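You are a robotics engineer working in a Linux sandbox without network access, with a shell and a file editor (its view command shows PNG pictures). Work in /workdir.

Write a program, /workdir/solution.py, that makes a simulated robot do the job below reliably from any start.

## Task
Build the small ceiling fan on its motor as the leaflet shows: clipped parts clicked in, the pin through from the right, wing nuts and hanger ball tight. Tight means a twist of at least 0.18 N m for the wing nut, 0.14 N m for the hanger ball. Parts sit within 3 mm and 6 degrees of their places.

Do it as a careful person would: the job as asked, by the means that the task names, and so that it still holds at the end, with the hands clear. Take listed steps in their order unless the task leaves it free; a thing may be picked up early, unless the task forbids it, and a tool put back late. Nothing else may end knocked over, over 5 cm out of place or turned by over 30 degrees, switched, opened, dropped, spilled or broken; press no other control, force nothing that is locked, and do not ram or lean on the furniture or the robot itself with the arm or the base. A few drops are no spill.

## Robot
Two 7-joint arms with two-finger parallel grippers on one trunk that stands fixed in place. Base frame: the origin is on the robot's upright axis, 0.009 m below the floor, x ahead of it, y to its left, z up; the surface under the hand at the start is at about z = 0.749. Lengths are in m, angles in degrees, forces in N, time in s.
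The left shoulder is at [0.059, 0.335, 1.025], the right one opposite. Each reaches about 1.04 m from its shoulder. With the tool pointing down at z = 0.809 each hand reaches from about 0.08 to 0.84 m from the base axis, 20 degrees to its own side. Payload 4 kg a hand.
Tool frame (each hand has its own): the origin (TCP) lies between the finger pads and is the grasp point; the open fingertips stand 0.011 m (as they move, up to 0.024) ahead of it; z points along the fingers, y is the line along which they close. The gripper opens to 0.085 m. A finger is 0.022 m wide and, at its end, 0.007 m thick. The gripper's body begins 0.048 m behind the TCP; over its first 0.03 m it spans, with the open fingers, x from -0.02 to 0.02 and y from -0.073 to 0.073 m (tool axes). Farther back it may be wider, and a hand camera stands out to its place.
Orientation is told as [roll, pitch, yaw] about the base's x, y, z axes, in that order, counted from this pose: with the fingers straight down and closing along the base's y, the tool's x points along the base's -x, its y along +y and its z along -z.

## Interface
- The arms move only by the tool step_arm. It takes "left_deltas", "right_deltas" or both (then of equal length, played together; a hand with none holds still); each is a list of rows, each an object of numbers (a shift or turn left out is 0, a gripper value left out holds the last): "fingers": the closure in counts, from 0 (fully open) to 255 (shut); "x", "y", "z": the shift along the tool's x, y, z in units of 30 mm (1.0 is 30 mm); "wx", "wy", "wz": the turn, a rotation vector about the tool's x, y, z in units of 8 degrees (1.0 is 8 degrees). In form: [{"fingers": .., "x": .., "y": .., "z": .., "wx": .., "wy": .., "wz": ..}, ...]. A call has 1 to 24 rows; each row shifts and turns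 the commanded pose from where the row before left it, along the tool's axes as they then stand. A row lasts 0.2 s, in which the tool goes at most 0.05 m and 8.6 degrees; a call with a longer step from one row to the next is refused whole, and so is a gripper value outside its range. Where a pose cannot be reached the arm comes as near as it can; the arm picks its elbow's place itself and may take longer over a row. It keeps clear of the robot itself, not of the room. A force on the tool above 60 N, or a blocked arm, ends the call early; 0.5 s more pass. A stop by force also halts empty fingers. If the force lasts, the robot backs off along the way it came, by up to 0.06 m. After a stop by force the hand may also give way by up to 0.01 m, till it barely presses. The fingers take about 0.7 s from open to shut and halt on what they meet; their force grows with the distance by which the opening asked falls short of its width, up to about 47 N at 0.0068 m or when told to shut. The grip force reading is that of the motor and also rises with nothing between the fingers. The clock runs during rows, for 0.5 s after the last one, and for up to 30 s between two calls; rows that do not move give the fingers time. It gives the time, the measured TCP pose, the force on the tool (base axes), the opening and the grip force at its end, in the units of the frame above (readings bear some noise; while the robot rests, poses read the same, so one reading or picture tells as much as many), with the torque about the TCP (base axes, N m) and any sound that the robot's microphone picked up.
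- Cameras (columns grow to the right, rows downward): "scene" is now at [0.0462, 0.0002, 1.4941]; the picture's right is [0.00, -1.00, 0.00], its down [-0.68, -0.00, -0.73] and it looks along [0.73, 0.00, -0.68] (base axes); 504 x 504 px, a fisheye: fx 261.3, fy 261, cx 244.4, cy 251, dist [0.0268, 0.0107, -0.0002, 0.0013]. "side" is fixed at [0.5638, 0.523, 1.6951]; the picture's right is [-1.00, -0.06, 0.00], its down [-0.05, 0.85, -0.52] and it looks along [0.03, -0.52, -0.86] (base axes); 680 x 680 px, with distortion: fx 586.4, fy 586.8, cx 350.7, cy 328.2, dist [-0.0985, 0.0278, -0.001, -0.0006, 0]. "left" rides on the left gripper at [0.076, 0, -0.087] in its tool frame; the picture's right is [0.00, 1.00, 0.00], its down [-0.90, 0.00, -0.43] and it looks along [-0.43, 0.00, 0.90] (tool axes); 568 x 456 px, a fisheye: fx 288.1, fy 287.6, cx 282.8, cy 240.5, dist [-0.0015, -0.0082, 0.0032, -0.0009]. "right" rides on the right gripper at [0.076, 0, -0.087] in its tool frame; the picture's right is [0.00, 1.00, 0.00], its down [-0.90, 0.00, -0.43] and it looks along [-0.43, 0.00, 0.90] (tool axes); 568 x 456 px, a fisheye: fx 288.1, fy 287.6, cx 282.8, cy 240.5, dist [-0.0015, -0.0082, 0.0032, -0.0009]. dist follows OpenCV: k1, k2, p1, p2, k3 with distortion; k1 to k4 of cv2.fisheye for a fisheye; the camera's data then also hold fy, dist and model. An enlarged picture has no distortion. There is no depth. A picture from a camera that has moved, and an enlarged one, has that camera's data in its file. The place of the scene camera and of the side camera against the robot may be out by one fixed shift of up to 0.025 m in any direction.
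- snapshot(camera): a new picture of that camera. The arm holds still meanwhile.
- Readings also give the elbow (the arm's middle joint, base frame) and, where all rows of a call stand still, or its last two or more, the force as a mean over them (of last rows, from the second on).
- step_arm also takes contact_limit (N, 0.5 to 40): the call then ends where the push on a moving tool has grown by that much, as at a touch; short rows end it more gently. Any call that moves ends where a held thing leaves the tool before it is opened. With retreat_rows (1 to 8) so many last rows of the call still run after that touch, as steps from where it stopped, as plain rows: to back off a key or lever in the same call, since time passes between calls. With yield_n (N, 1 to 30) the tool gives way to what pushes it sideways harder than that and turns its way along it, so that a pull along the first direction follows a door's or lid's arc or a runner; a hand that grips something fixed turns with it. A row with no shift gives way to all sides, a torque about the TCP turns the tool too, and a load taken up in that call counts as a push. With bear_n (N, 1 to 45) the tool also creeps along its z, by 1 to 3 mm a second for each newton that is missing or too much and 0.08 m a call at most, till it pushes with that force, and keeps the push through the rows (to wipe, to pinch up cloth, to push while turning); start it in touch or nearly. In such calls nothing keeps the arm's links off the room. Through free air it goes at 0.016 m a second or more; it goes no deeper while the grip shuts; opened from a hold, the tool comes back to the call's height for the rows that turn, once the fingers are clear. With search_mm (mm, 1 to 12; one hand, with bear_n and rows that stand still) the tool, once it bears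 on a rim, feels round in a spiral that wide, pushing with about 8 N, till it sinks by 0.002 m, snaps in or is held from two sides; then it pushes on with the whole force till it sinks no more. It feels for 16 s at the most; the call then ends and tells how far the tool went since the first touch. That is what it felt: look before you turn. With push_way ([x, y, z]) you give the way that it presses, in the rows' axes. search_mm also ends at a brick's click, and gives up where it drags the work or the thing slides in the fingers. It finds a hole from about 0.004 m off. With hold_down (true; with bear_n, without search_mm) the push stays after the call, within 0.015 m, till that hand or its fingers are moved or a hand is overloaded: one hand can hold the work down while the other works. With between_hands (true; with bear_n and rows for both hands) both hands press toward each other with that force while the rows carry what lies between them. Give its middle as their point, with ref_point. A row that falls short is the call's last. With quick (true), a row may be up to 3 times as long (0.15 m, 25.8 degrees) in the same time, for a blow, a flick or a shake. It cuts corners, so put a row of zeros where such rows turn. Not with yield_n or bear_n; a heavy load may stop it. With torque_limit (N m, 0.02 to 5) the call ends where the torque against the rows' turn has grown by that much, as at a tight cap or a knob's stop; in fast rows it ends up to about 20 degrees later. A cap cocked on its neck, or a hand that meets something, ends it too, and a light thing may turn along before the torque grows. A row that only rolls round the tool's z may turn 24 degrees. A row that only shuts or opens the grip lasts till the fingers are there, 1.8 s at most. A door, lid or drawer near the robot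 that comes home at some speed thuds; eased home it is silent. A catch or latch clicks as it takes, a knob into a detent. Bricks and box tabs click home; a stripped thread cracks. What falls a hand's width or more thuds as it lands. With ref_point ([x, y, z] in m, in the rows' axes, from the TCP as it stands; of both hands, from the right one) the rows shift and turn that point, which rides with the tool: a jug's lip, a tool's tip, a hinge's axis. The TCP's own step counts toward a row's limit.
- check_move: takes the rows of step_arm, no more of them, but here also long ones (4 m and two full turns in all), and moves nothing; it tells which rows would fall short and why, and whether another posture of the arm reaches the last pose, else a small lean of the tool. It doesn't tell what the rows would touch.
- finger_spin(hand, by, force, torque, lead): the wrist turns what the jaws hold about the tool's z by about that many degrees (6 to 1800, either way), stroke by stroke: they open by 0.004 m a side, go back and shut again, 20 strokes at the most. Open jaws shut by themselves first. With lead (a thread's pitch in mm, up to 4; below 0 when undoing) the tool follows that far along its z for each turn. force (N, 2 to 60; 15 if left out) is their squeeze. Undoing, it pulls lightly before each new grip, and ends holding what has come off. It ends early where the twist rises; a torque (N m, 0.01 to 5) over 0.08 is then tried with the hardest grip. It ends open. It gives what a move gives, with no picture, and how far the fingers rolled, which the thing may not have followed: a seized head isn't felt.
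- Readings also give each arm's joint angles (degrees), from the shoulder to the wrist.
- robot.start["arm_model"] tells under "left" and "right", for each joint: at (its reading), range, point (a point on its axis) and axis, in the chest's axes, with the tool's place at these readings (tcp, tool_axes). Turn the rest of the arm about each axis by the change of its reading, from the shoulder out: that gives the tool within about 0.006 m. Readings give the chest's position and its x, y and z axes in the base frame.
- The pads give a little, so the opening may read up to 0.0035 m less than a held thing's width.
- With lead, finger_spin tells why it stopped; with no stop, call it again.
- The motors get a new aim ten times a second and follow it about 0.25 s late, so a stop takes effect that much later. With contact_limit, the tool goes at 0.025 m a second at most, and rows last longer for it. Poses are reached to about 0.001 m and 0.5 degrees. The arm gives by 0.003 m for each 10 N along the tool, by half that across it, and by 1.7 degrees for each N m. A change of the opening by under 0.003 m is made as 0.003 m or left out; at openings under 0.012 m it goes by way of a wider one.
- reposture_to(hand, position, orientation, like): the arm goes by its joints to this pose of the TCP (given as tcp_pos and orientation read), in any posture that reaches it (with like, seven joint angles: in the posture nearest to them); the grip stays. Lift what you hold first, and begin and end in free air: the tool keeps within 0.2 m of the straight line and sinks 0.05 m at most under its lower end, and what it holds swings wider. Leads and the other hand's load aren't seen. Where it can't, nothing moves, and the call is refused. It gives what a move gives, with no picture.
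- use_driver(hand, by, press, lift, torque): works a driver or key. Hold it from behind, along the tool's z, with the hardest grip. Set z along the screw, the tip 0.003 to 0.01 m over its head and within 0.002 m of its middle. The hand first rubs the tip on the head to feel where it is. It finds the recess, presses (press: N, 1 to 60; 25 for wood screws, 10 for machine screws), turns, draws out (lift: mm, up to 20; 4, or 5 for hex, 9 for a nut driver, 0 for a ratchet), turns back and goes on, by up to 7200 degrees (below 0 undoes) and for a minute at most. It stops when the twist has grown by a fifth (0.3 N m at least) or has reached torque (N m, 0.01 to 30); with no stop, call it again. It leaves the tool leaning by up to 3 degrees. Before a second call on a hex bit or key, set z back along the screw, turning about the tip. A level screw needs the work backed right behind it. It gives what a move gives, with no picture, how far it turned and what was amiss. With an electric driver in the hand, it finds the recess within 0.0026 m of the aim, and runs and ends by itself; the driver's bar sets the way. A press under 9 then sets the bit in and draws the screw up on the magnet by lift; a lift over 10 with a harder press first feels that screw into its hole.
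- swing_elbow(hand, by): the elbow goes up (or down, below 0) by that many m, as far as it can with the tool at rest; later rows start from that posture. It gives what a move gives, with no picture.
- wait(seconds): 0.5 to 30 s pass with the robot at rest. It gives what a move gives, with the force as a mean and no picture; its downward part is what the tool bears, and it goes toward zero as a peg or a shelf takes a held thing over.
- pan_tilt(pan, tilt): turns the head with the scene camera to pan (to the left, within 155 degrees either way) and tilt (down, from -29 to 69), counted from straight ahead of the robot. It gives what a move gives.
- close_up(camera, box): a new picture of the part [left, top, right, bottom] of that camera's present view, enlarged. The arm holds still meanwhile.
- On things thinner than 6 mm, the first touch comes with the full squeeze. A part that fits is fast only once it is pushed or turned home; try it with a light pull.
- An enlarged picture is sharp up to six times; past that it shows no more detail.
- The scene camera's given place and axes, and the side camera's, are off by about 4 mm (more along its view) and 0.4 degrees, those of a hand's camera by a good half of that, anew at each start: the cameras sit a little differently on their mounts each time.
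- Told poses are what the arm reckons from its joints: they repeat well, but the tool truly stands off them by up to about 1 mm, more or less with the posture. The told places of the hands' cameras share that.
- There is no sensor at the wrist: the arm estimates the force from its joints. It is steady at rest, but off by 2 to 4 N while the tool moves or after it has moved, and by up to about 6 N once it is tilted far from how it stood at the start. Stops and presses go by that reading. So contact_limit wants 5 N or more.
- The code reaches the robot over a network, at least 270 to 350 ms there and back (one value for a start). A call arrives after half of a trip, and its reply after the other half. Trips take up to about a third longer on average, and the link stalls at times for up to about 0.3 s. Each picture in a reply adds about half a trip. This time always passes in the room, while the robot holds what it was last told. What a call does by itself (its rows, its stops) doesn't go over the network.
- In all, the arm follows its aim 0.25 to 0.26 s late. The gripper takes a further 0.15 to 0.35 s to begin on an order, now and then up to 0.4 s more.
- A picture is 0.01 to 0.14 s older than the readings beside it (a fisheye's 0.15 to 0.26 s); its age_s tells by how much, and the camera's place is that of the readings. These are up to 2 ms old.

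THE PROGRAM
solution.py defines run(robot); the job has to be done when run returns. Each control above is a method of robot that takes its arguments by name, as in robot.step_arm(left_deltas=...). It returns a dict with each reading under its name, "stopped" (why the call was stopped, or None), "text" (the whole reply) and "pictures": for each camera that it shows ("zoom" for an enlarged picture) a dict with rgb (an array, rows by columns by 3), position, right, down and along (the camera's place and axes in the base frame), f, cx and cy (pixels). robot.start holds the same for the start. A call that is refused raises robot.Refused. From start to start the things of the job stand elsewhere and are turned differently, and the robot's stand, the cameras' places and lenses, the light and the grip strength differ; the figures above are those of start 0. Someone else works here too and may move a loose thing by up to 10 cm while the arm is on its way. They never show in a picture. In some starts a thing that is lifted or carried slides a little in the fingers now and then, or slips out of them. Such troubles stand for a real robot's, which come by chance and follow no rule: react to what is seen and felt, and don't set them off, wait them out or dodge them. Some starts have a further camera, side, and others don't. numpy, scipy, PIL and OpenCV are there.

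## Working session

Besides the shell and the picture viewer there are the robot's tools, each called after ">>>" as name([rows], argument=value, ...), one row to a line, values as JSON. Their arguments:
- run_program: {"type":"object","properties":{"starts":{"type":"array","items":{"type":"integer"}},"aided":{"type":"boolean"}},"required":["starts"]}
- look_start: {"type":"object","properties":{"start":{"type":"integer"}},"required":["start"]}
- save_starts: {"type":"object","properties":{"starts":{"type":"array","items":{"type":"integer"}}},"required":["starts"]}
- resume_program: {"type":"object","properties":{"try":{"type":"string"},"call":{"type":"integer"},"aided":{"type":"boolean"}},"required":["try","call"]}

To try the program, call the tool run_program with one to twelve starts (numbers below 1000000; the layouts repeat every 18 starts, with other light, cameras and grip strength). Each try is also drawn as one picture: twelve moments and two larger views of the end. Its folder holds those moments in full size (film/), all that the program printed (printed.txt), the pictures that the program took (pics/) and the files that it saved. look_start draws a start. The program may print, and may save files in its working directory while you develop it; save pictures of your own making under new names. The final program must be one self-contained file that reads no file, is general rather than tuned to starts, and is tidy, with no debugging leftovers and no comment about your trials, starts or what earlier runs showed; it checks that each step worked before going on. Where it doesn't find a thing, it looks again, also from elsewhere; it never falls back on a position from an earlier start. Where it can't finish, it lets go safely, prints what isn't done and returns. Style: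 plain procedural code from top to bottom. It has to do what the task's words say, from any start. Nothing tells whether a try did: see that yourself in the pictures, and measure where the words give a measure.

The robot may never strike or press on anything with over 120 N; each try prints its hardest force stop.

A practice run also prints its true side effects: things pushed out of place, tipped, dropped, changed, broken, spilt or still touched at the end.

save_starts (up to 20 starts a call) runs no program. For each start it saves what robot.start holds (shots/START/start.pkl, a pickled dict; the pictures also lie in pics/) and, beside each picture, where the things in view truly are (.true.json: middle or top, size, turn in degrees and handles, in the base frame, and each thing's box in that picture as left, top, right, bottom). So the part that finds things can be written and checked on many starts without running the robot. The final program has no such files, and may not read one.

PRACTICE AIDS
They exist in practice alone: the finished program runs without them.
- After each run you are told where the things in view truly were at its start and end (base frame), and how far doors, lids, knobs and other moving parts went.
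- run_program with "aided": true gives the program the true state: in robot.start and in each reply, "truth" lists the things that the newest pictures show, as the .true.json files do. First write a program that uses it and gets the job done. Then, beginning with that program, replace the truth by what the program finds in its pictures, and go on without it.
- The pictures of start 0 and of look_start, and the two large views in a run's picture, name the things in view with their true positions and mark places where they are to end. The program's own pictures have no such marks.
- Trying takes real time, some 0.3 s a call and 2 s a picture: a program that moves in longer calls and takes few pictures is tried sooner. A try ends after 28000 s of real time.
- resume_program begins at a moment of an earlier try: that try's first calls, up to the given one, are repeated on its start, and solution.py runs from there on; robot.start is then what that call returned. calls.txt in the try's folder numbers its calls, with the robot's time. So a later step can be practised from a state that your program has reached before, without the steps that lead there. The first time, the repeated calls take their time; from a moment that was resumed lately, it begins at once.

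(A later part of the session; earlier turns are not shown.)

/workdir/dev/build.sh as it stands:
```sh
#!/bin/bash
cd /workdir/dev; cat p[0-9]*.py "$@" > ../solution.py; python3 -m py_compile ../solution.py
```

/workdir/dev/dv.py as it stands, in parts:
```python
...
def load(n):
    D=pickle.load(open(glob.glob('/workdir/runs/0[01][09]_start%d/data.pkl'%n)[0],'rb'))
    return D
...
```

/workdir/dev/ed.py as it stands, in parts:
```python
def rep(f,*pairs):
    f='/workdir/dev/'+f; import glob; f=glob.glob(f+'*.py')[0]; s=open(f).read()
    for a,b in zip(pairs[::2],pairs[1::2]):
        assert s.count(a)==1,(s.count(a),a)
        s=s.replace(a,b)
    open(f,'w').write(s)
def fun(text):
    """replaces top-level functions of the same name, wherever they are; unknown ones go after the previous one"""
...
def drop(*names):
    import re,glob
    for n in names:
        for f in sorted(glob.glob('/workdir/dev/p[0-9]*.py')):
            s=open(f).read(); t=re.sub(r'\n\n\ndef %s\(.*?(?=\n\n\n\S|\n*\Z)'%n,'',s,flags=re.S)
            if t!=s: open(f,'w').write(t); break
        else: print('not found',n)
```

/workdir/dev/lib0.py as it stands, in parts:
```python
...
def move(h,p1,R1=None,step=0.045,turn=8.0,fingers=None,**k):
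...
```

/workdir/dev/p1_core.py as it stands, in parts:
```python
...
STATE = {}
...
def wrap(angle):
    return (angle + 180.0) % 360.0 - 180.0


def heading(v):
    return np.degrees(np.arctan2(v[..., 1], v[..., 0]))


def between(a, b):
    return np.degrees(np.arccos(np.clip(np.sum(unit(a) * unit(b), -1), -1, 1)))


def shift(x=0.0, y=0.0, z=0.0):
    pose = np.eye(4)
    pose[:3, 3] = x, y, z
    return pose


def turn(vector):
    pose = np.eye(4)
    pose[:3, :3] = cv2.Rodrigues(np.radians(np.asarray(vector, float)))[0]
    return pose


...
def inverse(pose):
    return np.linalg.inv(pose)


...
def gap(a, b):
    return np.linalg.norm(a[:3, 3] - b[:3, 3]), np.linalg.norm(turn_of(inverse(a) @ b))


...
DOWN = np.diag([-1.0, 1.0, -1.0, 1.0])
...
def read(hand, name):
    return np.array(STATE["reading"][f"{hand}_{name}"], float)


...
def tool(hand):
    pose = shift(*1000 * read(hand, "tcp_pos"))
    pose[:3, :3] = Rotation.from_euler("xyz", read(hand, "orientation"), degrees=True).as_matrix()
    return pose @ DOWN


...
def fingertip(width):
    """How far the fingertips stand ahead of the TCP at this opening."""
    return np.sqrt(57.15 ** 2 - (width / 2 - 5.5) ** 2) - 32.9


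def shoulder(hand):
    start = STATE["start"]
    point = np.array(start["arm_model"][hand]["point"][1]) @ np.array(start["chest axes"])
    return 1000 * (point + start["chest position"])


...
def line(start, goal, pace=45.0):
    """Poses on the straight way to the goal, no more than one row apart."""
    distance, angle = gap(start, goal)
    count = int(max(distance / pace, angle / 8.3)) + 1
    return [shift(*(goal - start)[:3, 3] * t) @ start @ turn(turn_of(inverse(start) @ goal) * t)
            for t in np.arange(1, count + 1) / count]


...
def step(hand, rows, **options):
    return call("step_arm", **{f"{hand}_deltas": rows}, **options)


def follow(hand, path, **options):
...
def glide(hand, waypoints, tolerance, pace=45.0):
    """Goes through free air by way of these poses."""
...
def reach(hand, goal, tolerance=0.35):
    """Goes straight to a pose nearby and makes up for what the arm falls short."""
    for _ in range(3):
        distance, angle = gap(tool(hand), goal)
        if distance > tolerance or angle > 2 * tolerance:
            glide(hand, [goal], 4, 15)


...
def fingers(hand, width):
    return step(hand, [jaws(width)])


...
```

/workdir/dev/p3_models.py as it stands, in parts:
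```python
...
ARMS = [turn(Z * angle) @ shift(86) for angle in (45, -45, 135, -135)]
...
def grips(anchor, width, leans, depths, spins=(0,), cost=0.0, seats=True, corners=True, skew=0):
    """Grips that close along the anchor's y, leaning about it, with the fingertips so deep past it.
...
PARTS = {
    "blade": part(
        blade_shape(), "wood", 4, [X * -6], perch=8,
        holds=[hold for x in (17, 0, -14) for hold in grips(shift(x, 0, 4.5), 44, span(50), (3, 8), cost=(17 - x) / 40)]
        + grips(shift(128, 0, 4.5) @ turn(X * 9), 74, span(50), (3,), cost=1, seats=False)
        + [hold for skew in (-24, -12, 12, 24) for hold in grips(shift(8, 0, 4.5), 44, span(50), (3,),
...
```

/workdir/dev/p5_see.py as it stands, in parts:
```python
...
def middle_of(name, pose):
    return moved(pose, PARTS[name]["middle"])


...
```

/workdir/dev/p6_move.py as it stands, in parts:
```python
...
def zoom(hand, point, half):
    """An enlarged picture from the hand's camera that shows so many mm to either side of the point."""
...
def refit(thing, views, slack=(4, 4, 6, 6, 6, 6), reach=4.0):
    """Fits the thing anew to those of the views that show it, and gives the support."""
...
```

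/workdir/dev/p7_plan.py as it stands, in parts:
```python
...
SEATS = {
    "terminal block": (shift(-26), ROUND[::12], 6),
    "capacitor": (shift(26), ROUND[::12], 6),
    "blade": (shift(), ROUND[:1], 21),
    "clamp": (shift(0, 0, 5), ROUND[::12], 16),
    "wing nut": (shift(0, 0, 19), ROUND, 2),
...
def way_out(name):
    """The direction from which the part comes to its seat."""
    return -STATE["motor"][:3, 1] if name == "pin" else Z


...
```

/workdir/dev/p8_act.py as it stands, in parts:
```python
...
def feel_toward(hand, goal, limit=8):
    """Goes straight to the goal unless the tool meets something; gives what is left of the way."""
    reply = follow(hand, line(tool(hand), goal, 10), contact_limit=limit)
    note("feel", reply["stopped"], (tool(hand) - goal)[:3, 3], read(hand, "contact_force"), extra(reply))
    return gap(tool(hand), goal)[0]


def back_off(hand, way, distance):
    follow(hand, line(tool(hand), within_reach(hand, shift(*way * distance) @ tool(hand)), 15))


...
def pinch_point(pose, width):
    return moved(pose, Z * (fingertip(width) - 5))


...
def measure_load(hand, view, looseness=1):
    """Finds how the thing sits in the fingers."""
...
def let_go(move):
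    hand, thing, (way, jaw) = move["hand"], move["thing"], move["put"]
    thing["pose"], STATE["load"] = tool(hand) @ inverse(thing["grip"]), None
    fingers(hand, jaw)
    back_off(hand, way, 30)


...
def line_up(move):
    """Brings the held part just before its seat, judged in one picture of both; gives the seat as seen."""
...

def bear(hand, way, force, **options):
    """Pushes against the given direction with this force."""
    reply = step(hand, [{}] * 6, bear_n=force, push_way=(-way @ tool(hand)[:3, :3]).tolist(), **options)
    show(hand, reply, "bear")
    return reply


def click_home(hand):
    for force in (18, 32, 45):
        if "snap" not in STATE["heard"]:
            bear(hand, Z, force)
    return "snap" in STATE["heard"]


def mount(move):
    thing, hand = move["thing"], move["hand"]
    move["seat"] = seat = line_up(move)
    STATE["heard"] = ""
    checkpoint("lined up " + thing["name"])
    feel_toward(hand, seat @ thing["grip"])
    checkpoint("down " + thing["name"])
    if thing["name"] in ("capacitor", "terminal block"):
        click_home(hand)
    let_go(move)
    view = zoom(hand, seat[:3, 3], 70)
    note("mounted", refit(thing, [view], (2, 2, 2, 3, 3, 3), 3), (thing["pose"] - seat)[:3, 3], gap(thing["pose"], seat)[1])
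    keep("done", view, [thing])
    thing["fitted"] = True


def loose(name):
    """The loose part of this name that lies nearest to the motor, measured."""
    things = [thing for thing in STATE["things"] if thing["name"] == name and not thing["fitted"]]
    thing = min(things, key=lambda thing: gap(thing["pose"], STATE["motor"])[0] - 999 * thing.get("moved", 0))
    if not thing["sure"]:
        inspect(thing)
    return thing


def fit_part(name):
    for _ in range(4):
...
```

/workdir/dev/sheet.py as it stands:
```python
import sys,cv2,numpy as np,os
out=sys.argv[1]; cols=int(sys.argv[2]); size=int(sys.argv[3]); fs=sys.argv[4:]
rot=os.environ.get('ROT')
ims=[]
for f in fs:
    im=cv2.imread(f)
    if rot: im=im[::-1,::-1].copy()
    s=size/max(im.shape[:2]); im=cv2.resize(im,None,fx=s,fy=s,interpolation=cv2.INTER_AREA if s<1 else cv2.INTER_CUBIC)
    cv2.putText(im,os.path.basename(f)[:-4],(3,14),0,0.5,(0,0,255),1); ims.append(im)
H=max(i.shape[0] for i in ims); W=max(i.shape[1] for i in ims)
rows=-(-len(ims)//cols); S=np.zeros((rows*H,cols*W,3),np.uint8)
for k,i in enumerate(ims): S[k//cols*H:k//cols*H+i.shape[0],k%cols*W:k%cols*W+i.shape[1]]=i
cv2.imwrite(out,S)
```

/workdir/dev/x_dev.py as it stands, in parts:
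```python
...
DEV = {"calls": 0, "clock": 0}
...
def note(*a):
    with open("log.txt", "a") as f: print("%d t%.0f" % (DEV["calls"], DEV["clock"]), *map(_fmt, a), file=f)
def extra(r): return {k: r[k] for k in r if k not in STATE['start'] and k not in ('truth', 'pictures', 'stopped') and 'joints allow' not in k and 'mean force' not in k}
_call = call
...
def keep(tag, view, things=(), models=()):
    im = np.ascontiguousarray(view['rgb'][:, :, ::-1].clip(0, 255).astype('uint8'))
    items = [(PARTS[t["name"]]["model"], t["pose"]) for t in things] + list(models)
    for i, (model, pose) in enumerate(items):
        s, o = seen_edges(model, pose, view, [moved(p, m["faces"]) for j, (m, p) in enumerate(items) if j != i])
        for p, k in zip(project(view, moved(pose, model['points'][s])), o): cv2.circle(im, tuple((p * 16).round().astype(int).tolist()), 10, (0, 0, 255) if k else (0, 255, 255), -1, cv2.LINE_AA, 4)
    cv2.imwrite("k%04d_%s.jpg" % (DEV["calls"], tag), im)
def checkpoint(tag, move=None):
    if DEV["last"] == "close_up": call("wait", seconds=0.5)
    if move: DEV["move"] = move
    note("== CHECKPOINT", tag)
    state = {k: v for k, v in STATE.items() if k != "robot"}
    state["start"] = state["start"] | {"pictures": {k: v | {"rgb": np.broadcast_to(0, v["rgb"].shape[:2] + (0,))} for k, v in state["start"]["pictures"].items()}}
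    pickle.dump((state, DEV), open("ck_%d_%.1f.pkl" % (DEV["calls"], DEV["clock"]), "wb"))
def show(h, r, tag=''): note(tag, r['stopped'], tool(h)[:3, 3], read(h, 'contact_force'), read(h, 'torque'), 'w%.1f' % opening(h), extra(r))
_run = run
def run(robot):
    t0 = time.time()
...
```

```bash
cd /workdir/dev; python3 - <<'E'
from ed import *
fun('''
def bear(hand, way, force, **options):
    """Pushes against the given direction with this force."""
    reply = step(hand, [{}] * 6, bear_n=force, push_way=(-way @ tool(hand)[:3, :3]).tolist(), **options)
    show(hand, reply, "bear")
    return reply


def press(hand, way, force, rest):
    """Builds up a push against the given direction, free of side load, till a snap or the force; then eases off."""
    sunk = np.zeros(3)
    for _ in range(12):
        felt = read(hand, "contact_force") - rest
        if "snap" in STATE["heard"] or felt @ way > force - 2:
            break
        nudge = (felt - way * (felt @ way)) / 7 - way * min(force - felt @ way, 11) / 2.2
        reply = follow(hand, [shift(*nudge) @ tool(hand)])
        show(hand, reply, "press")
        if reply["stopped"]:
            return
        sunk += nudge
    follow(hand, line(tool(hand), shift(*-sunk) @ tool(hand), 10))
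    show(hand, STATE["reading"], "eased")


def mount(move):
    thing, hand = move["thing"], move["hand"]
    move["seat"] = seat = line_up(move)
    STATE["heard"], rest = "", read(hand, "contact_force")
    checkpoint("lined up " + thing["name"])
    feel_toward(hand, seat @ thing["grip"])
    checkpoint("down " + thing["name"])
    if thing["name"] in ("capacitor", "terminal block"):
        press(hand, Z, 55, rest)
    let_go(move)
    view = zoom(hand, seat[:3, 3], 70)
    note("mounted", refit(thing, [view], (2, 2, 2, 3, 3, 3), 3), (thing["pose"] - seat)[:3, 3], gap(thing["pose"], seat)[1])
    keep("done", view, [thing])
    thing["fitted"] = True
''')
drop('click_home')
rep('x_dev',"_run = run\n","""def which():
    for f in glob.glob('/workdir/shots/*/start.pkl'):
        if np.allclose(pickle.load(open(f,'rb'))['right_tcp_pos'], STATE['start']['right_tcp_pos'], atol=3e-4): return int(f.split('/')[-2])
_run = run
""")
E
cat > e3.py <<'E'
_mount=mount; _free=free_seats
def free_seats(name):
    S=_free(name)
    if PARTS[name]["count"]==4: S=[s for s in S if gap(s,STATE["motor"]@ARMS[DEV["arm"]])[0]<30]
    return S
def mount(move):
    thing, h = move["thing"], move["hand"]; name=thing["name"]
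    if name in ("blade","clamp","capacitor","terminal block"): return _mount(move)
    move["seat"] = seat = line_up(move)
    checkpoint("lined up " + name)
    feel_toward(h, shift(*-way_out(name)*(2 if name=="pin" else 14))@seat @ thing["grip"])
    def z(): return (inverse(STATE["motor"])@tool(h)@inverse(thing["grip"]))[:3,3]
    note("AT", z(), "lean", between(tool(h)[:3,2],-Z), read(h,"joint angles"))
    view=zoom(h,pinch_point(tool(h),20),45); measure_load(h,view); note("AT",z())
    checkpoint("down")
    if name in ("wing nut","hanger ball"): return
    let_go(move)
    view = zoom(h, middle_of(name,seat), 70)
    note("mounted", refit(thing, [view], (2, 2, 2, 3, 3, 3), 3), (inverse(STATE["motor"])@thing["pose"])[:3, 3], gap(thing["pose"], seat)[1])
    keep("done", view, [thing])
    thing["fitted"] = True
def assemble():
    n=which(); DEV["arm"]={2:3,4:1}.get(n)
    for name in (["blade","clamp","wing nut"] if n in (2,4) else list(SEATS)[5:] if n in (3,17) else list(SEATS)[:2]):
        fit_part(name); checkpoint("fitted "+name)
E
./build.sh x_dev.py e3.py
```

```text
(no output)
```

>>> run_program(starts=[2,4,3,17,0,6], aided=true)

```text
start 2: the program ran to its end; ended at 400 s after 203 calls; force stops 0; side effects: none; picture: runs/017_start2/film.png
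truly, at the start (base frame, m): small blade middle [0.486, 0.409, 0.763], turned 88.0 degrees; blade clamp middle [0.744, -0.178, 0.762], turned -1.0 degrees; small blade middle [0.576, 0.406, 0.763], turned 88.0 degrees; blade clamp middle [0.734, -0.234, 0.762], turned 3.0 degrees; small blade middle [0.619, 0.252, 0.75], turned -2.0 degrees; blade clamp middle [0.735, -0.286, 0.762], turned -2.0 degrees; small blade middle [0.837, 0.4, 0.751], turned 56.0 degrees; blade clamp middle [0.737, -0.354, 0.762], turned -4.0 degrees; short downrod middle [0.584, -0.174, 0.813], turned -92.0 degrees; clevis pin middle [0.64, -0.197, 0.751], turned 74.0 degrees; yoke cover middle [0.477, -0.191, 0.773], turned -74.0 degrees; ceiling canopy middle [0.471, -0.348, 0.762], turned -35.0 degrees; wing nut middle [0.762, 0.041, 0.752], turned -177.0 degrees; wing nut middle [0.666, -0.184, 0.752], turned 146.0 degrees; wing nut middle [0.643, -0.265, 0.752], turned -91.0 degrees; wing nut middle [0.661, -0.383, 0.754], turned 15.0 degrees
truly, at the end (base frame, m): small blade middle [0.486, 0.409, 0.763], turned 88.0 degrees; blade clamp middle [0.565, 0.012, 0.806], turned 43.0 degrees; small blade middle [0.576, 0.406, 0.763], turned 88.0 degrees; blade clamp middle [0.734, -0.234, 0.762], turned 3.0 degrees; small blade middle [0.515, -0.037, 0.8], turned -137.0 degrees; blade clamp middle [0.735, -0.286, 0.762], turned -2.0 degrees; small blade middle [0.837, 0.4, 0.751], turned 56.0 degrees; blade clamp middle [0.737, -0.354, 0.762], turned -4.0 degrees; short downrod middle [0.584, -0.174, 0.813], turned -92.0 degrees; clevis pin middle [0.64, -0.197, 0.751], turned 74.0 degrees; yoke cover middle [0.477, -0.191, 0.773], turned -74.0 degrees; ceiling canopy middle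 [0.471, -0.348, 0.762], turned -35.0 degrees; wing nut middle [0.77, 0.134, 0.752], turned 57.0 degrees; wing nut middle [0.666, -0.184, 0.752], turned 146.0 degrees; wing nut middle [0.643, -0.265, 0.752], turned -91.0 degrees; wing nut middle [0.661, -0.383, 0.754], turned 15.0 degrees

start 4: the program ran to its end; ended at 408 s after 220 calls; force stops 0; side effects: cf nut0 is still touched; picture: runs/017_start4/film.png
truly, at the start (base frame, m): small blade middle [0.437, 0.331, 0.75], turned -88.0 degrees; blade clamp middle [0.764, -0.227, 0.758], turned -8.0 degrees; small blade middle [0.569, 0.347, 0.759], turned 91.0 degrees; blade clamp middle [0.769, -0.275, 0.758], turned 5.0 degrees; small blade middle [0.715, 0.191, 0.749], turned 7.0 degrees; blade clamp middle [0.77, -0.342, 0.758], turned -3.0 degrees; small blade middle [0.661, 0.398, 0.759], turned -94.0 degrees; blade clamp middle [0.768, -0.388, 0.758], turned -4.0 degrees; short downrod middle [0.61, -0.231, 0.809], turned -89.0 degrees; clevis pin middle [0.623, -0.28, 0.753], turned 103.0 degrees; yoke cover middle [0.494, -0.22, 0.769], turned 175.0 degrees; ceiling canopy middle [0.493, -0.383, 0.758], turned -52.0 degrees; wing nut middle [0.644, -0.179, 0.75], turned 17.0 degrees; wing nut middle [0.693, -0.239, 0.75], turned 37.0 degrees; wing nut middle [0.705, -0.367, 0.748], turned 138.0 degrees; wing nut middle [0.749, -0.445, 0.748], turned -52.0 degrees
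truly, at the end (base frame, m): small blade middle [0.437, 0.331, 0.75], turned -88.0 degrees; blade clamp middle [0.702, -0.046, 0.802], turned -44.0 degrees; small blade middle [0.569, 0.347, 0.759], turned 91.0 degrees; blade clamp middle [0.769, -0.275, 0.758], turned 5.0 degrees; small blade middle [0.753, -0.093, 0.796], turned -43.0 degrees; blade clamp middle [0.77, -0.342, 0.758], turned -3.0 degrees; small blade middle [0.661, 0.398, 0.759], turned -94.0 degrees; blade clamp middle [0.768, -0.388, 0.758], turned -4.0 degrees; short downrod middle [0.61, -0.231, 0.809], turned -89.0 degrees; yoke cover middle [0.494, -0.22, 0.769], turned 175.0 degrees; ceiling canopy middle [0.493, -0.383, 0.758], turned -52.0 degrees; wing nut middle [0.702, -0.046, 0.819], turned 152.0 degrees; wing nut middle [0.693, -0.239, 0.75], turned 37.0 degrees; wing nut middle [0.705, -0.367, 0.748], turned 138.0 degrees; wing nut middle [0.749, -0.445, 0.748], turned -52.0 degrees; motor capacitor middle [0.469, 0.094, 0.747], turned 146.0 degrees

start 3: the program ran to its end; ended at 385 s after 203 calls; force stops 0; side effects: cf pin is still touched; picture: runs/017_start3/film.png
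truly, at the start (base frame, m): small blade middle [0.502, 0.152, 0.759], turned -84.0 degrees; blade clamp middle [0.76, -0.393, 0.765], turned -12.0 degrees; small blade middle [0.632, 0.194, 0.766], turned 84.0 degrees; blade clamp middle [0.753, -0.435, 0.765], turned -4.0 degrees; small blade middle [0.722, 0.185, 0.766], turned 84.0 degrees; blade clamp middle [0.75, -0.5, 0.765], turned -9.0 degrees; small blade middle [0.848, 0.2, 0.76], turned 71.0 degrees; blade clamp middle [0.744, -0.563, 0.765], turned -6.0 degrees; short downrod middle [0.605, -0.385, 0.816], turned -96.0 degrees; clevis pin middle [0.671, -0.44, 0.754], turned 117.0 degrees; yoke cover middle [0.513, -0.405, 0.776], turned -102.0 degrees; ceiling canopy middle [0.466, -0.559, 0.765], turned -127.0 degrees; wing nut middle [0.652, -0.303, 0.754], turned -79.0 degrees; wing nut middle [0.679, -0.422, 0.754], turned -66.0 degrees; wing nut middle [0.663, -0.519, 0.757], turned -4.0 degrees; wing nut middle [0.608, -0.546, 0.754], turned -9.0 degrees
truly, at the end (base frame, m): small blade middle [0.502, 0.152, 0.759], turned -84.0 degrees; blade clamp middle [0.76, -0.393, 0.765], turned -12.0 degrees; small blade middle [0.632, 0.194, 0.766], turned 84.0 degrees; blade clamp middle [0.753, -0.435, 0.765], turned -4.0 degrees; small blade middle [0.722, 0.185, 0.766], turned 84.0 degrees; blade clamp middle [0.75, -0.5, 0.765], turned -9.0 degrees; small blade middle [0.848, 0.2, 0.76], turned 71.0 degrees; blade clamp middle [0.744, -0.563, 0.765], turned -6.0 degrees; short downrod middle [0.664, -0.145, 0.863], turned -96.0 degrees; clevis pin middle [0.663, -0.15, 0.82], turned -96.0 degrees; yoke cover middle [0.513, -0.405, 0.776], turned -102.0 degrees; ceiling canopy middle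 [0.466, -0.559, 0.765], turned -127.0 degrees; wing nut middle [0.652, -0.303, 0.754], turned -79.0 degrees; wing nut middle [0.68, -0.422, 0.754], turned -65.0 degrees; wing nut middle [0.663, -0.519, 0.757], turned -4.0 degrees; wing nut middle [0.608, -0.546, 0.754], turned -9.0 degrees

start 17: the program ran to its end; ended at 276 s after 137 calls; force stops 0; side effects: cf rod is still touched; picture: runs/017_start17/film.png
truly, at the start (base frame, m): small blade middle [0.522, 0.276, 0.75], turned 84.0 degrees; blade clamp middle [0.728, -0.327, 0.748], turned -9.0 degrees; small blade middle [0.611, 0.265, 0.75], turned 84.0 degrees; blade clamp middle [0.724, -0.381, 0.748], turned -6.0 degrees; small blade middle [0.767, 0.144, 0.746], turned -2.0 degrees; blade clamp middle [0.718, -0.437, 0.748], turned -6.0 degrees; small blade middle [0.879, 0.238, 0.736], turned -8.0 degrees; blade clamp middle [0.712, -0.493, 0.748], turned -6.0 degrees; short downrod middle [0.576, -0.313, 0.8], turned -96.0 degrees; clevis pin middle [0.557, -0.357, 0.744], turned 135.0 degrees; yoke cover middle [0.436, -0.323, 0.759], turned 134.0 degrees; ceiling canopy middle [0.512, -0.6, 0.748], turned 161.0 degrees; wing nut middle [0.669, -0.261, 0.738], turned -174.0 degrees; wing nut middle [0.664, -0.378, 0.738], turned -43.0 degrees; wing nut middle [0.65, -0.328, 0.738], turned -40.0 degrees; wing nut middle [0.594, -0.459, 0.738], turned 50.0 degrees
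truly, at the end (base frame, m): small blade middle [0.522, 0.276, 0.75], turned 84.0 degrees; blade clamp middle [0.728, -0.327, 0.748], turned -9.0 degrees; small blade middle [0.611, 0.265, 0.75], turned 84.0 degrees; blade clamp middle [0.724, -0.381, 0.748], turned -6.0 degrees; small blade middle [0.767, 0.144, 0.746], turned -2.0 degrees; blade clamp middle [0.718, -0.437, 0.748], turned -6.0 degrees; small blade middle [0.879, 0.238, 0.736], turned -8.0 degrees; blade clamp middle [0.712, -0.493, 0.748], turned -6.0 degrees; short downrod middle [0.639, -0.073, 0.886], turned 77.0 degrees; clevis pin middle [0.557, -0.357, 0.744], turned 135.0 degrees; yoke cover middle [0.436, -0.323, 0.759], turned 134.0 degrees; ceiling canopy middle [0.512, -0.6, 0.748], turned 161.0 degrees; wing nut middle [0.669, -0.261, 0.738], turned -174.0 degrees; wing nut middle [0.664, -0.378, 0.738], turned -43.0 degrees; wing nut middle [0.65, -0.328, 0.738], turned -40.0 degrees; wing nut middle [0.594, -0.459, 0.738], turned 50.0 degrees

start 0: the program ran to its end; ended at 482 s after 263 calls; force stops 1, the hardest at 60 N; side effects: none; picture: runs/017_start0/film.png
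truly, at the start (base frame, m): small blade middle [0.519, 0.289, 0.768], turned 89.0 degrees; blade clamp middle [0.782, -0.291, 0.766], turned -1.0 degrees; small blade middle [0.864, -0.032, 0.754], turned -87.0 degrees; blade clamp middle [0.786, -0.352, 0.766], turned -1.0 degrees; small blade middle [0.661, 0.242, 0.764], turned 126.0 degrees; blade clamp middle [0.784, -0.409, 0.766], turned -4.0 degrees; small blade middle [0.883, 0.294, 0.754], turned -73.0 degrees; blade clamp middle [0.779, -0.459, 0.766], turned -1.0 degrees; short downrod middle [0.627, -0.293, 0.818], turned -91.0 degrees; clevis pin middle [0.656, -0.385, 0.757], turned 37.0 degrees; yoke cover middle [0.509, -0.262, 0.777], turned 12.0 degrees; ceiling canopy middle [0.473, -0.419, 0.766], turned -6.0 degrees; wing nut middle [0.729, -0.211, 0.756], turned 52.0 degrees; wing nut middle [0.707, -0.309, 0.756], turned -94.0 degrees; wing nut middle [0.705, -0.363, 0.756], turned -72.0 degrees; wing nut middle [0.693, -0.439, 0.756], turned 105.0 degrees
truly, at the end (base frame, m): small blade middle [0.519, 0.289, 0.768], turned 89.0 degrees; blade clamp middle [0.782, -0.291, 0.766], turned -1.0 degrees; small blade middle [0.864, -0.032, 0.754], turned -87.0 degrees; blade clamp middle [0.786, -0.352, 0.766], turned -1.0 degrees; small blade middle [0.661, 0.242, 0.764], turned 126.0 degrees; blade clamp middle [0.784, -0.409, 0.766], turned -4.0 degrees; small blade middle [0.883, 0.294, 0.754], turned -73.0 degrees; blade clamp middle [0.779, -0.459, 0.766], turned -1.0 degrees; short downrod middle [0.627, -0.293, 0.818], turned -91.0 degrees; clevis pin middle [0.656, -0.385, 0.757], turned 37.0 degrees; yoke cover middle [0.509, -0.262, 0.777], turned 12.0 degrees; ceiling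 canopy middle [0.473, -0.419, 0.766], turned -6.0 degrees; wing nut middle [0.729, -0.211, 0.756], turned 52.0 degrees; wing nut middle [0.707, -0.309, 0.756], turned -94.0 degrees; wing nut middle [0.705, -0.363, 0.756], turned -72.0 degrees; wing nut middle [0.693, -0.439, 0.756], turned 105.0 degrees

start 6: the program ran to its end; ended at 424 s after 236 calls; force stops 1, the hardest at 87 N; side effects: none; picture: runs/017_start6/film.png
truly, at the start (base frame, m): small blade middle [0.508, 0.301, 0.745], turned -73.0 degrees; blade clamp middle [0.774, -0.216, 0.749], turned -4.0 degrees; small blade middle [0.634, 0.37, 0.751], turned 86.0 degrees; blade clamp middle [0.774, -0.29, 0.749], turned -3.0 degrees; small blade middle [0.724, 0.363, 0.751], turned 86.0 degrees; blade clamp middle [0.766, -0.329, 0.749], turned -8.0 degrees; small blade middle [0.909, 0.395, 0.737], turned 145.0 degrees; blade clamp middle [0.761, -0.384, 0.749], turned -4.0 degrees; short downrod middle [0.619, -0.209, 0.801], turned -94.0 degrees; clevis pin middle [0.709, -0.154, 0.739], turned -109.0 degrees; yoke cover middle [0.487, -0.178, 0.76], turned 105.0 degrees; ceiling canopy middle [0.501, -0.322, 0.749], turned 94.0 degrees; wing nut middle [0.87, -0.21, 0.739], turned -171.0 degrees; wing nut middle [0.816, -0.168, 0.741], turned -6.0 degrees; wing nut middle [0.68, -0.353, 0.739], turned -5.0 degrees; wing nut middle [0.804, -0.444, 0.739], turned -97.0 degrees
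truly, at the end (base frame, m): small blade middle [0.508, 0.301, 0.745], turned -73.0 degrees; blade clamp middle [0.774, -0.216, 0.749], turned -4.0 degrees; small blade middle [0.634, 0.37, 0.751], turned 86.0 degrees; blade clamp middle [0.774, -0.29, 0.749], turned -3.0 degrees; small blade middle [0.724, 0.363, 0.751], turned 86.0 degrees; blade clamp middle [0.766, -0.329, 0.749], turned -8.0 degrees; small blade middle [0.909, 0.395, 0.737], turned 145.0 degrees; blade clamp middle [0.761, -0.384, 0.749], turned -5.0 degrees; short downrod middle [0.619, -0.209, 0.801], turned -94.0 degrees; clevis pin middle [0.709, -0.154, 0.739], turned -109.0 degrees; yoke cover middle [0.487, -0.178, 0.76], turned 105.0 degrees; ceiling canopy middle [0.501, -0.322, 0.749], turned 94.0 degrees; wing nut middle [0.87, -0.21, 0.739], turned -171.0 degrees; wing nut middle [0.816, -0.168, 0.741], turned -6.0 degrees; wing nut middle [0.68, -0.353, 0.739], turned -5.0 degrees; wing nut middle [0.804, -0.444, 0.739], turned -97.0 degrees
```

```bash
cd /workdir; F='grep -v "CHECKPOINT \(lined up\|picked\) [bct]\|^  \|~~\|shut\|stock\|feel None\| top "'; sed -i 's/| cut/| sed "s,stopped in row [0-9]* (.* hand): the force on the tool changed.*as far along as the tool got,TOUCH," | cut/' L; for s in 0 6; do echo "--- $s"; W=190 ./L 017_start$s | grep "press\|eased\|SOUND\|STOP\|mounted\|TOUCH\|Error\|Failed"; done; for s in 2 4; do echo "--- $s"; W=190 ./L 017_start$s | eval $F | tail -14; done;  for s in 3 17; do echo "--- $s"; W=190 ./L 017_start$s | eval $F; done
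```

```text
--- 0
176 t350 press None [624.5 -47.5 834.4] [-2.2 -0.9  9.8] [0.25 0.05 0.26] w26.0 {}
177 t351 press None [624.4 -47.6 834.3] [-5.4  0.9 16.2] [0.32 0.02 0.2 ] w26.0 {}
178 t352 press None [624.2 -47.8 834.1] [-5.7  1.3 20.7] [ 0.29 -0.02  0.24] w26.0 {}
179 t353 SOUND heard snap
179 t353 press None [623.9 -47.7 832.9] [-5.7  4.1 25. ] [ 0.25 -0.13  0.16] w26.0 {heard:snap}
180 t355 eased None [624.3 -47.7 833.2] [-0.5 -2.   1.2] [ 0.1  -0.37  0.21] w26.0 {}
184 t359 mounted 0.79 [-0.19  0.09  0.32] 0.27
250 t466 press None [671.3 -48.5 829.2] [-7.8  0.2 11.3] [-0.1  -0.27 -0.24] w26.0 {}
251 t468 press None [671.2 -48.4 829. ] [-8.5 -0.7 15.9] [-0.23 -0.45 -0.17] w26.0 {}
252 t469 press None [670.9 -48.5 828.9] [-11.1  -0.9  22.6] [-0.28 -0.55 -0.26] w26.0 {}
253 t470 press None [670.7 -48.5 828.7] [-9.9 -2.3 29.4] [-0.24 -0.49 -0.24] w26.0 {}
254 t471 press None [670.5 -48.5 828.5] [-11.   -3.5  35.3] [-0.25 -0.57 -0.14] w26.0 {}
255 t472 press None [670.3 -48.4 828.4] [-11.7  -3.1  40. ] [-0.28 -0.7  -0.16] w26.0 {}
256 t473 press None [670.2 -48.4 828.3] [-8.1 -3.6 44.6] [-0.3  -0.54 -0.1 ] w26.0 {}
257 t474 press None [668.3 -48.  825.8] [-9.1 -3.7 49.7] [-0.28 -0.44 -0.07] w26.0 {}
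258 t475 STOPPED step_arm stopped in row 1 (right hand): the force on the tool passed its limit at 60 N (the readings are from after the stop); the commanded pose is now the measured one
258 t475 press stopped in row 1 (right hand): the force on the tool passed its limit at 60 N (the readings are from after the stop); the commanded pose is now the measured one [668.9 -47.9 8
262 t480 mounted 0.32 [-0.88  0.98  2.23] 3.48
--- 6
169 t324 feel TOUCH}
170 t325 press None [630.   36.7 822.6] [-3.4 -1.1  5.6] [ 0.01 -0.37  0.  ] w25.8 {}
171 t326 press None [630.   36.8 822.4] [-5.8 -3.2 12. ] [ 0.02 -0.45 -0.02] w25.8 {}
172 t327 press None [629.7  36.8 822.1] [-7.5 -4.8 18.5] [ 0.06 -0.6  -0.05] w25.8 {}
173 t328 press None [629.3  36.9 821.6] [-6.5 -4.2 22.1] [ 0.18 -0.68  0.04] w25.8 {}
174 t329 press None [627.3  37.  820. ] [-9.6 -4.3 27.8] [-0.08 -0.6  -0.11] w25.8 {}
175 t330 press None [627.1  36.9 819.8] [-8.4 -4.3 33.6] [-0.14 -0.68 -0.06] w25.8 {}
176 t332 STOPPED step_arm stopped in row 1 (right hand): the force on the tool passed its limit at 87 N (the readings are from after the stop); the commanded pose is now the measured one
176 t332 press stopped in row 1 (right hand): the force on the tool passed its limit at 87 N (the readings are from after the stop); the commanded pose is now the measured one [623.9  37.2 8
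180 t336 mounted 0.54 [-5.96  1.29 -2.05] 2.33
236 t424 STOPPED step_arm stopped in row 10 (right hand): the held thing left the tool; the commanded pose is now the measured one
236 t424 SOUND heard thud
    raise Failed(stopped)
<run_path>.Failed: stopped in row 10 (right hand): the held thing left the tool; the commanded pose is now the measured one
--- 2
163 t332 pick clamp right lean 5.00 support 0.51 shift [ 0.31 -0.25  0.1 ]
171 t342 load 0.46 [ 0.13 -0.03  0.01] [-0.4  -0.05  0.4 ]
176 t349 load 0.62 [-0.23 -0.07 -0.22] [-0.08  0.14  0.02]
176 t349 motor 0.53 [ 0.28 -0.13  0.19]
180 t354 == CHECKPOINT down clamp
184 t358 mounted 0.63 [-0.11  0.25 -0.  ] 0.16
185 t360 == CHECKPOINT fitted clamp
194 t377 inspect wing nut 0.86 0.46 [ 0.07 -0.06 -0.12] low 0.09
194 t377 plan wing nut {hand:left cost:10.92 legs:1 take:([0. 0. 1.] 45.00) put:([0. 0. 1.] 45.00)}
203 t400 pick wing nut left lean 30.00 support 0.00 shift [0.02 0.01 0.  ]
203 t400 Traceback (most recent call last):
<run_path>.Failed: the wing nut has moved

203 t400 real time 280.88 cpu 39.20
--- 4
195 t368 plan wing nut {hand:right cost:3.08 legs:1 take:([0. 0. 1.] 45.00) put:([0. 0. 1.] 45.00)}
200 t378 pick wing nut right lean 10.00 support 0.37 shift [ 0.7  -0.7  -0.03]
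208 t389 load 0.45 [ 0.02 -0.   -0.07] [-0.06  0.02  0.29]
209 t391 == CHECKPOINT picked wing nut
213 t399 load 0.53 [0.14 0.01 0.11] [-0.14 -0.3   0.07]
213 t399 motor 0.39 [ 0.49 -0.03  0.02]
216 t403 == CHECKPOINT lined up wing nut
217 t405 feel TOUCH}
217 t405 AT [ 61.12 -61.32  16.1 ] lean 10.49 [ 11.6  60.3 -26.9  51.9  20.9  62.3  29.4]
219 t406 load 0.38 [ 0.02 -0.11  0.03] [-0.01 -0.03 -0.2 ]
219 t406 AT [ 60.94 -61.25  16.07]
220 t408 == CHECKPOINT down
220 t408 == CHECKPOINT fitted wing nut
220 t408 real time 293.34 cpu 37.52
--- 3
25 t58 motor left [ 664.9  -145.04  800.84] [-1.14  1.58  1.21] [-0.03  0.15  0.33]
44 t104 motor right [ 664.31 -145.07  800.59] [1.38 2.3  1.02] [0.08 0.09 0.06]
109 t234 == CHECKPOINT surveyed
117 t246 inspect downrod 0.67 0.48 [-0.08  0.21  0.73] low 5.57
117 t246 plan downrod {hand:right cost:2.90 legs:1 take:([0. 0. 1.] 35.00) put:([0. 0. 1.] 35.00)}
122 t254 pick downrod right lean 9.43 support 0.44 shift [-0.1   0.32  0.  ]
128 t263 load 0.44 [-0.31  0.12 -0.3 ] [-0.17 -0.08 -0.28]
129 t265 == CHECKPOINT picked downrod
133 t270 load 0.30 [ 0.02 -0.04  0.01] [ 0.04 -0.1  -0.03]
133 t270 motor 0.56 [-0.31  0.19  0.25]
134 t272 == CHECKPOINT lined up downrod
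135 t275 feel TOUCH}
135 t275 AT [-0.28 -0.52 -0.16] lean 9.90 [  7.4  49.7 -30.6  62.5  33.8  70.4 -74.3]
137 t276 load 0.32 [ 0.02 -0.01 -0.04] [-0.1   0.06 -0.04]
137 t276 AT [-0.22 -0.52 -0.11]
138 t278 == CHECKPOINT down
142 t282 mounted 0.43 [-0.41 -0.42 -0.06] 0.58
143 t284 == CHECKPOINT fitted downrod
152 t299 inspect pin 1.00 0.53 [0.34 0.24 1.47] low 1.08
152 t299 plan pin {hand:right cost:14.00 legs:2 take:([0. 0. 1.] 58.00) put:([0. 0. 1.] 58.00)}
157 t310 pick pin right lean 10.00 support 0.57 shift [0.23 0.13 0.  ]
163 t319 load 0.57 [ 0.26 -0.33  0.18] [-0.23  0.64 -0.14]
164 t321 == CHECKPOINT picked pin
171 t331 set down 0.04 (1.62 0.89)
172 t333 == CHECKPOINT set down pin
181 t346 inspect pin 1.03 0.49 [-8.01  1.79 -1.08] low -0.37
181 t346 plan pin {hand:right cost:4.64 legs:1 take:([0. 0. 1.] 26.60) put:([-0.1 -1.  -0. ] 26.60)}
186 t357 pick pin right lean 11.47 support 0.61 shift [-0.41 -0.17  0.04]
193 t365 load 0.55 [ 0.43 -0.31  0.08] [ 0.09 -1.22  0.05]
194 t368 == CHECKPOINT picked pin
199 t378 load 0.56 [-0.32  0.19 -0.21] [-0.04  0.06 -0.13]
199 t378 motor 0.58 [-0.3  -0.34 -0.09]
200 t380 == CHECKPOINT lined up pin
201 t382 AT [ -0.59 -13.48  19.22] lean 18.70 [ 11.3  50.3  11.2  71.2 -31.8  59.4 -83.5]
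203 t384 load 0.20 [0.02 0.06 0.02] [-0.   -0.4   0.03]
203 t384 Traceback (most recent call last):
<run_path>.Failed: the pin has slipped

203 t384 real time 281.44 cpu 36.42
--- 17
25 t55 motor left [638.93 -73.49 784.48] [-0.65  1.37 -1.44] [-0.13  0.15 -0.01]
44 t97 motor right [637.9  -74.6  784.71] [ 0.3  -0.4  -4.23] [-0.04 -0.14  0.03]
111 t232 == CHECKPOINT surveyed
119 t243 inspect downrod 0.56 0.39 [ 1.33  0.19 -0.29] low 5.54
119 t243 plan downrod {hand:right cost:2.90 legs:1 take:([0. 0. 1.] 35.00) put:([0. 0. 1.] 35.00)}
125 t256 pick downrod right lean 9.35 support 0.39 shift [-0.52  0.53 -0.01]
131 t264 load 0.31 [ 0.17 -0.31 -0.24] [0.11 0.52 0.46]
132 t266 == CHECKPOINT picked downrod
137 t276 load 0.15 [0.01 0.   0.02] [-0.38 -0.83 -0.09]
137 t276 Traceback (most recent call last):
<run_path>.Failed: the downrod has slipped

137 t276 real time 218.80 cpu 36.48
```

```bash
cd /workdir/runs; python3 ../dev/sheet.py ../my/a.png 4 400 $(ls 017_start0/k*_line.jpg | tail -1) 017_start0/k0262* 017_start6/k016*_line.jpg 017_start6/k0180* $(ls 017_start6/k*_load.jpg | tail -1) 017_start17/k0137* 017_start3/k0203* 017_start4/k0219*; cd ..; W=200 ./L 017_start6 | grep -v "^ " | tail -22 | head -17; W=200 ./L 017_start0 | grep "^2[345]" | head -14
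```

```text
198 t366 top capacitor 0.02 0.50
198 t366 plan capacitor {hand:right cost:11.21 legs:2 take:([0. 0. 1.] 40.00) put:([0. 0. 1.] 40.00)}
203 t373 pick capacitor right lean 10.00 support 0.56 shift [-0.02 -0.07 -0.11]
207 t378 feel None [0.58 0.42 0.2 ] [-1.4 -0.7  0.3] {stops so far:1, the hardest at 87 N}
208 t380 shut 25.80 26.00 44.6
211 t382 load 0.77 [-0.08  0.12  0.01] [ 0.11  0.66 -0.02]
212 t384 == CHECKPOINT picked capacitor
215 t393 feel None [ 0.73 -0.79  0.39] [-0.6 -0.8  0.6] {stops so far:1, the hardest at 87 N}
219 t397 set down 0.69 (0.68 0.19)
220 t399 == CHECKPOINT set down capacitor
220 t399 plan capacitor {hand:right cost:7.78 legs:1 take:([0. 0. 1.] 40.00) put:([0. 0. 1.] 40.00)}
226 t410 pick capacitor right lean 40.00 support 0.67 shift [-1.09 -1.69  0.14]
230 t415 feel None [ 0.24 -0.76 -0.1 ] [-1.7 -1.9  1.4] {stops so far:1, the hardest at 87 N}
231 t417 shut 25.80 26.00 44.5
234 t419 load 0.72 [-0.13 -0.06 -0.12] [ 0.2  -0.27  0.02]
235 t421 == CHECKPOINT picked capacitor
236 t424 STOPPED step_arm stopped in row 10 (right hand): the held thing left the tool; the commanded pose is now the measured one
25 t56 motor left [666.74 -48.94 802.41] [-1.68 -0.12  1.14] [ 0.08 -0.11  0.08]
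232 t441 pick capacitor right lean 40.00 support 0.65 shift [-0.06  1.1  -0.05]
236 t447 feel None [0.27 0.75 0.06] [-2.1 -1.3  1.9] {}
237 t449 shut 26.00 26.00 47.1
240 t451 load 0.64 [-0.1  -0.22 -0.01] [-0.18  0.21  0.14]
241 t453 == CHECKPOINT picked capacitor
245 t460 load 0.41 [-0.1  -0.02 -0.06] [-0.07  0.24 -0.06]
245 t460 motor 0.66 [0.35 0.51 0.09]
248 t464 == CHECKPOINT lined up capacitor
249 t465 feel None [ 0.06 -0.    2.9 ] [-4.2  1.3  7.1] {}
249 t465 == CHECKPOINT down capacitor
250 t466 press None [671.3 -48.5 829.2] [-7.8  0.2 11.3] [-0.1  -0.27 -0.24] w26.0 {}
251 t468 press None [671.2 -48.4 829. ] [-8.5 -0.7 15.9] [-0.23 -0.45 -0.17] w26.0 {}
252 t469 press None [670.9 -48.5 828.9] [-11.1  -0.9  22.6] [-0.28 -0.55 -0.26] w26.0 {}
```

View /workdir/my/a.png

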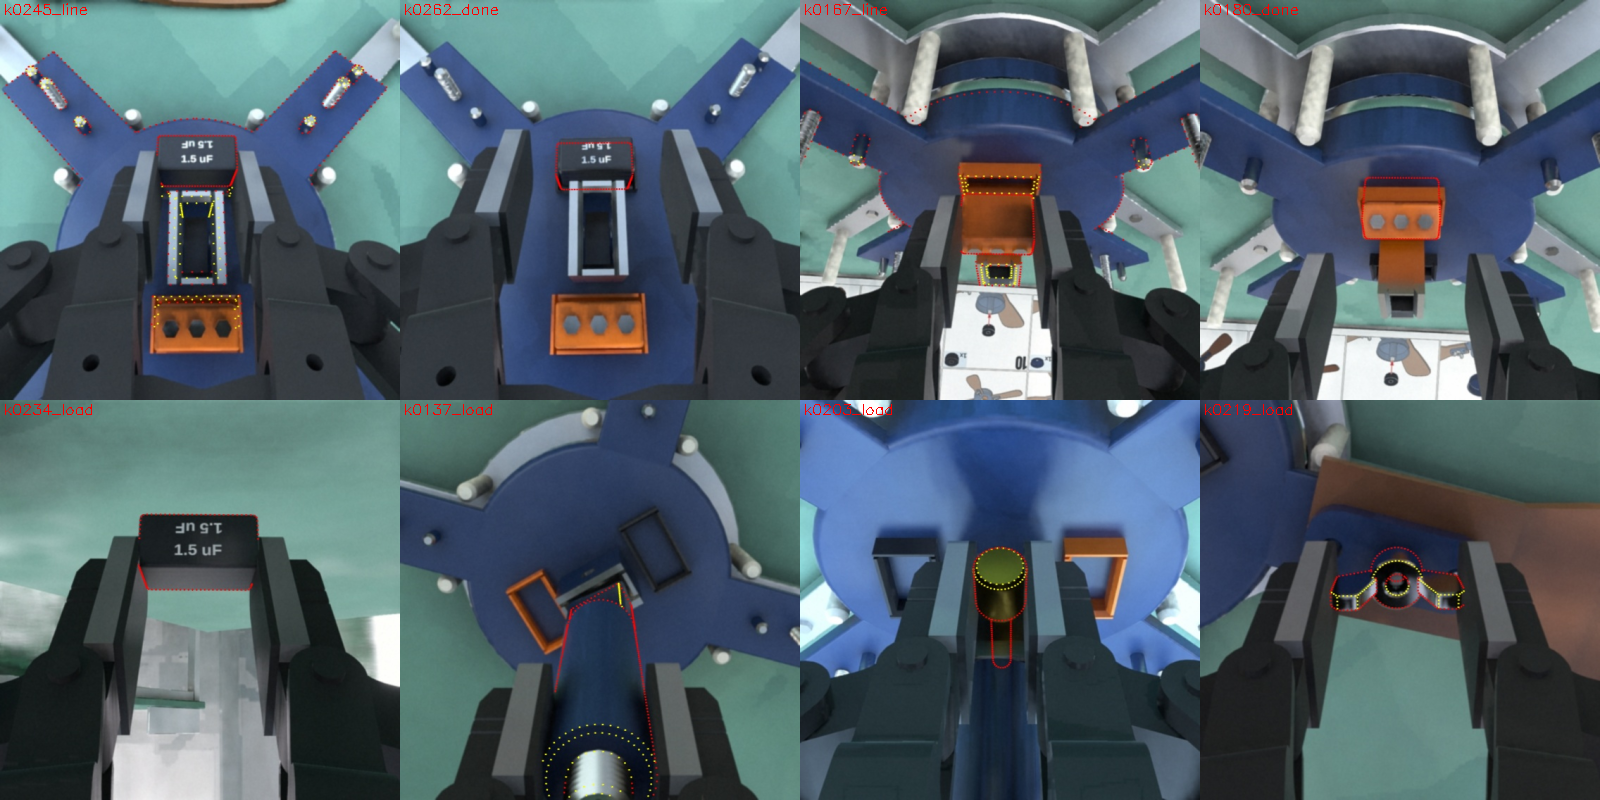

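```bash
cd /workdir/dev; python3 - <<'E'
from ed import *
rep('x_dev',"and 'mean force' not in k}","and 'mean force' not in k and 'stops so far' not in k}")
E
cat > e3.py <<'E'
def experiment():
    move=DEV["move"]; h=move["hand"]; thing=move["thing"]; M=STATE["motor"]
    let_go(move)
    def see():
        view=zoom(h,thing["pose"][:3,3],35); s=refit(thing,[view],(0.3,0.3,3,1,1,15),3); keep("nut",view,[thing])
        note("nut",s,(inverse(M)@thing["pose"])[:3,3],heading(thing["pose"][:3,0]),between(thing["pose"][:3,2],Z),[ (q["centre"],q.get("turn")) for q in DEV["truth"] if q["name"]=="wing nut" and q["centre"][2]>0.8])
    see(); note([q for q in DEV["truth"] if q["name"]=="wing nut"][:1])
    stud=thing["pose"][:3,3].copy(); out=heading(stud-shoulder(h))
    def fork(yaw,z): return shift(stud[0],stud[1],z)@turn(Z*out)@turn(Y*-3)@turn(Z*(yaw-out))@DOWN@shift(0,0,-fingertip(9))
    for i in range(7):
        yaw=heading(thing["pose"][:3,0]); yaw=out+180+(yaw-out)%180
        z=thing["pose"][2,3]+10
        fingers(h,9)
        glide(h,[fork(out+180,z+25),fork(yaw,z+12)],5); reach(h,fork(yaw,z+10))
        feel_toward(h,fork(yaw,z))
        r=step(h,[{"wz":1.5}]*15,torque_limit=0.25); show(h,r,"stroke")
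        turned=wrap(yaw-heading(-tool(h)[:3,0])-90)+90; note("turned",turned)
        if r["stopped"]: step(h,[{"wz":-1.5}])
        thing["pose"]=thing["pose"]@turn(Z*-(turned-14))
        back_off(h,Z,20); fingers(h,45); see()
        if r["stopped"]: break
E
./build.sh x_dev.py e3.py
```

```text
(no output)
```

>>> resume_program(try="017_start4", call=220, aided=true)

```text
start 4: the program ran to its end; ended at 557 s after 82 calls; force stops 0; side effects: none; picture: runs/018_start4/film.png
truly, at the start (base frame, m): small blade middle [0.437, 0.331, 0.75], turned -88.0 degrees; blade clamp middle [0.764, -0.227, 0.758], turned -8.0 degrees; small blade middle [0.569, 0.347, 0.759], turned 91.0 degrees; blade clamp middle [0.769, -0.275, 0.758], turned 5.0 degrees; small blade middle [0.715, 0.191, 0.749], turned 7.0 degrees; blade clamp middle [0.77, -0.342, 0.758], turned -3.0 degrees; small blade middle [0.661, 0.398, 0.759], turned -94.0 degrees; blade clamp middle [0.768, -0.388, 0.758], turned -4.0 degrees; short downrod middle [0.61, -0.231, 0.809], turned -89.0 degrees; clevis pin middle [0.623, -0.28, 0.753], turned 103.0 degrees; yoke cover middle [0.494, -0.22, 0.769], turned 175.0 degrees; ceiling canopy middle [0.493, -0.383, 0.758], turned -52.0 degrees; wing nut middle [0.644, -0.179, 0.75], turned 17.0 degrees; wing nut middle [0.693, -0.239, 0.75], turned 37.0 degrees; wing nut middle [0.705, -0.367, 0.748], turned 138.0 degrees; wing nut middle [0.749, -0.445, 0.748], turned -52.0 degrees
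truly, at the end (base frame, m): small blade middle [0.437, 0.331, 0.75], turned -88.0 degrees; blade clamp middle [0.703, -0.046, 0.802], turned -45.0 degrees; small blade middle [0.569, 0.347, 0.759], turned 91.0 degrees; blade clamp middle [0.769, -0.275, 0.758], turned 5.0 degrees; small blade middle [0.753, -0.093, 0.796], turned -44.0 degrees; blade clamp middle [0.77, -0.342, 0.758], turned -3.0 degrees; small blade middle [0.661, 0.398, 0.759], turned -94.0 degrees; blade clamp middle [0.768, -0.388, 0.758], turned -4.0 degrees; short downrod middle [0.61, -0.231, 0.809], turned -89.0 degrees; clevis pin middle [0.623, -0.28, 0.753], turned 103.0 degrees; yoke cover middle [0.494, -0.22, 0.769], turned 175.0 degrees; ceiling canopy middle [0.493, -0.383, 0.758], turned -52.0 degrees; wing nut middle [0.702, -0.046, 0.818], turned -33.0 degrees; wing nut middle [0.693, -0.239, 0.75], turned 37.0 degrees; wing nut middle [0.705, -0.367, 0.748], turned 138.0 degrees; wing nut middle [0.749, -0.445, 0.748], turned -52.0 degrees
```

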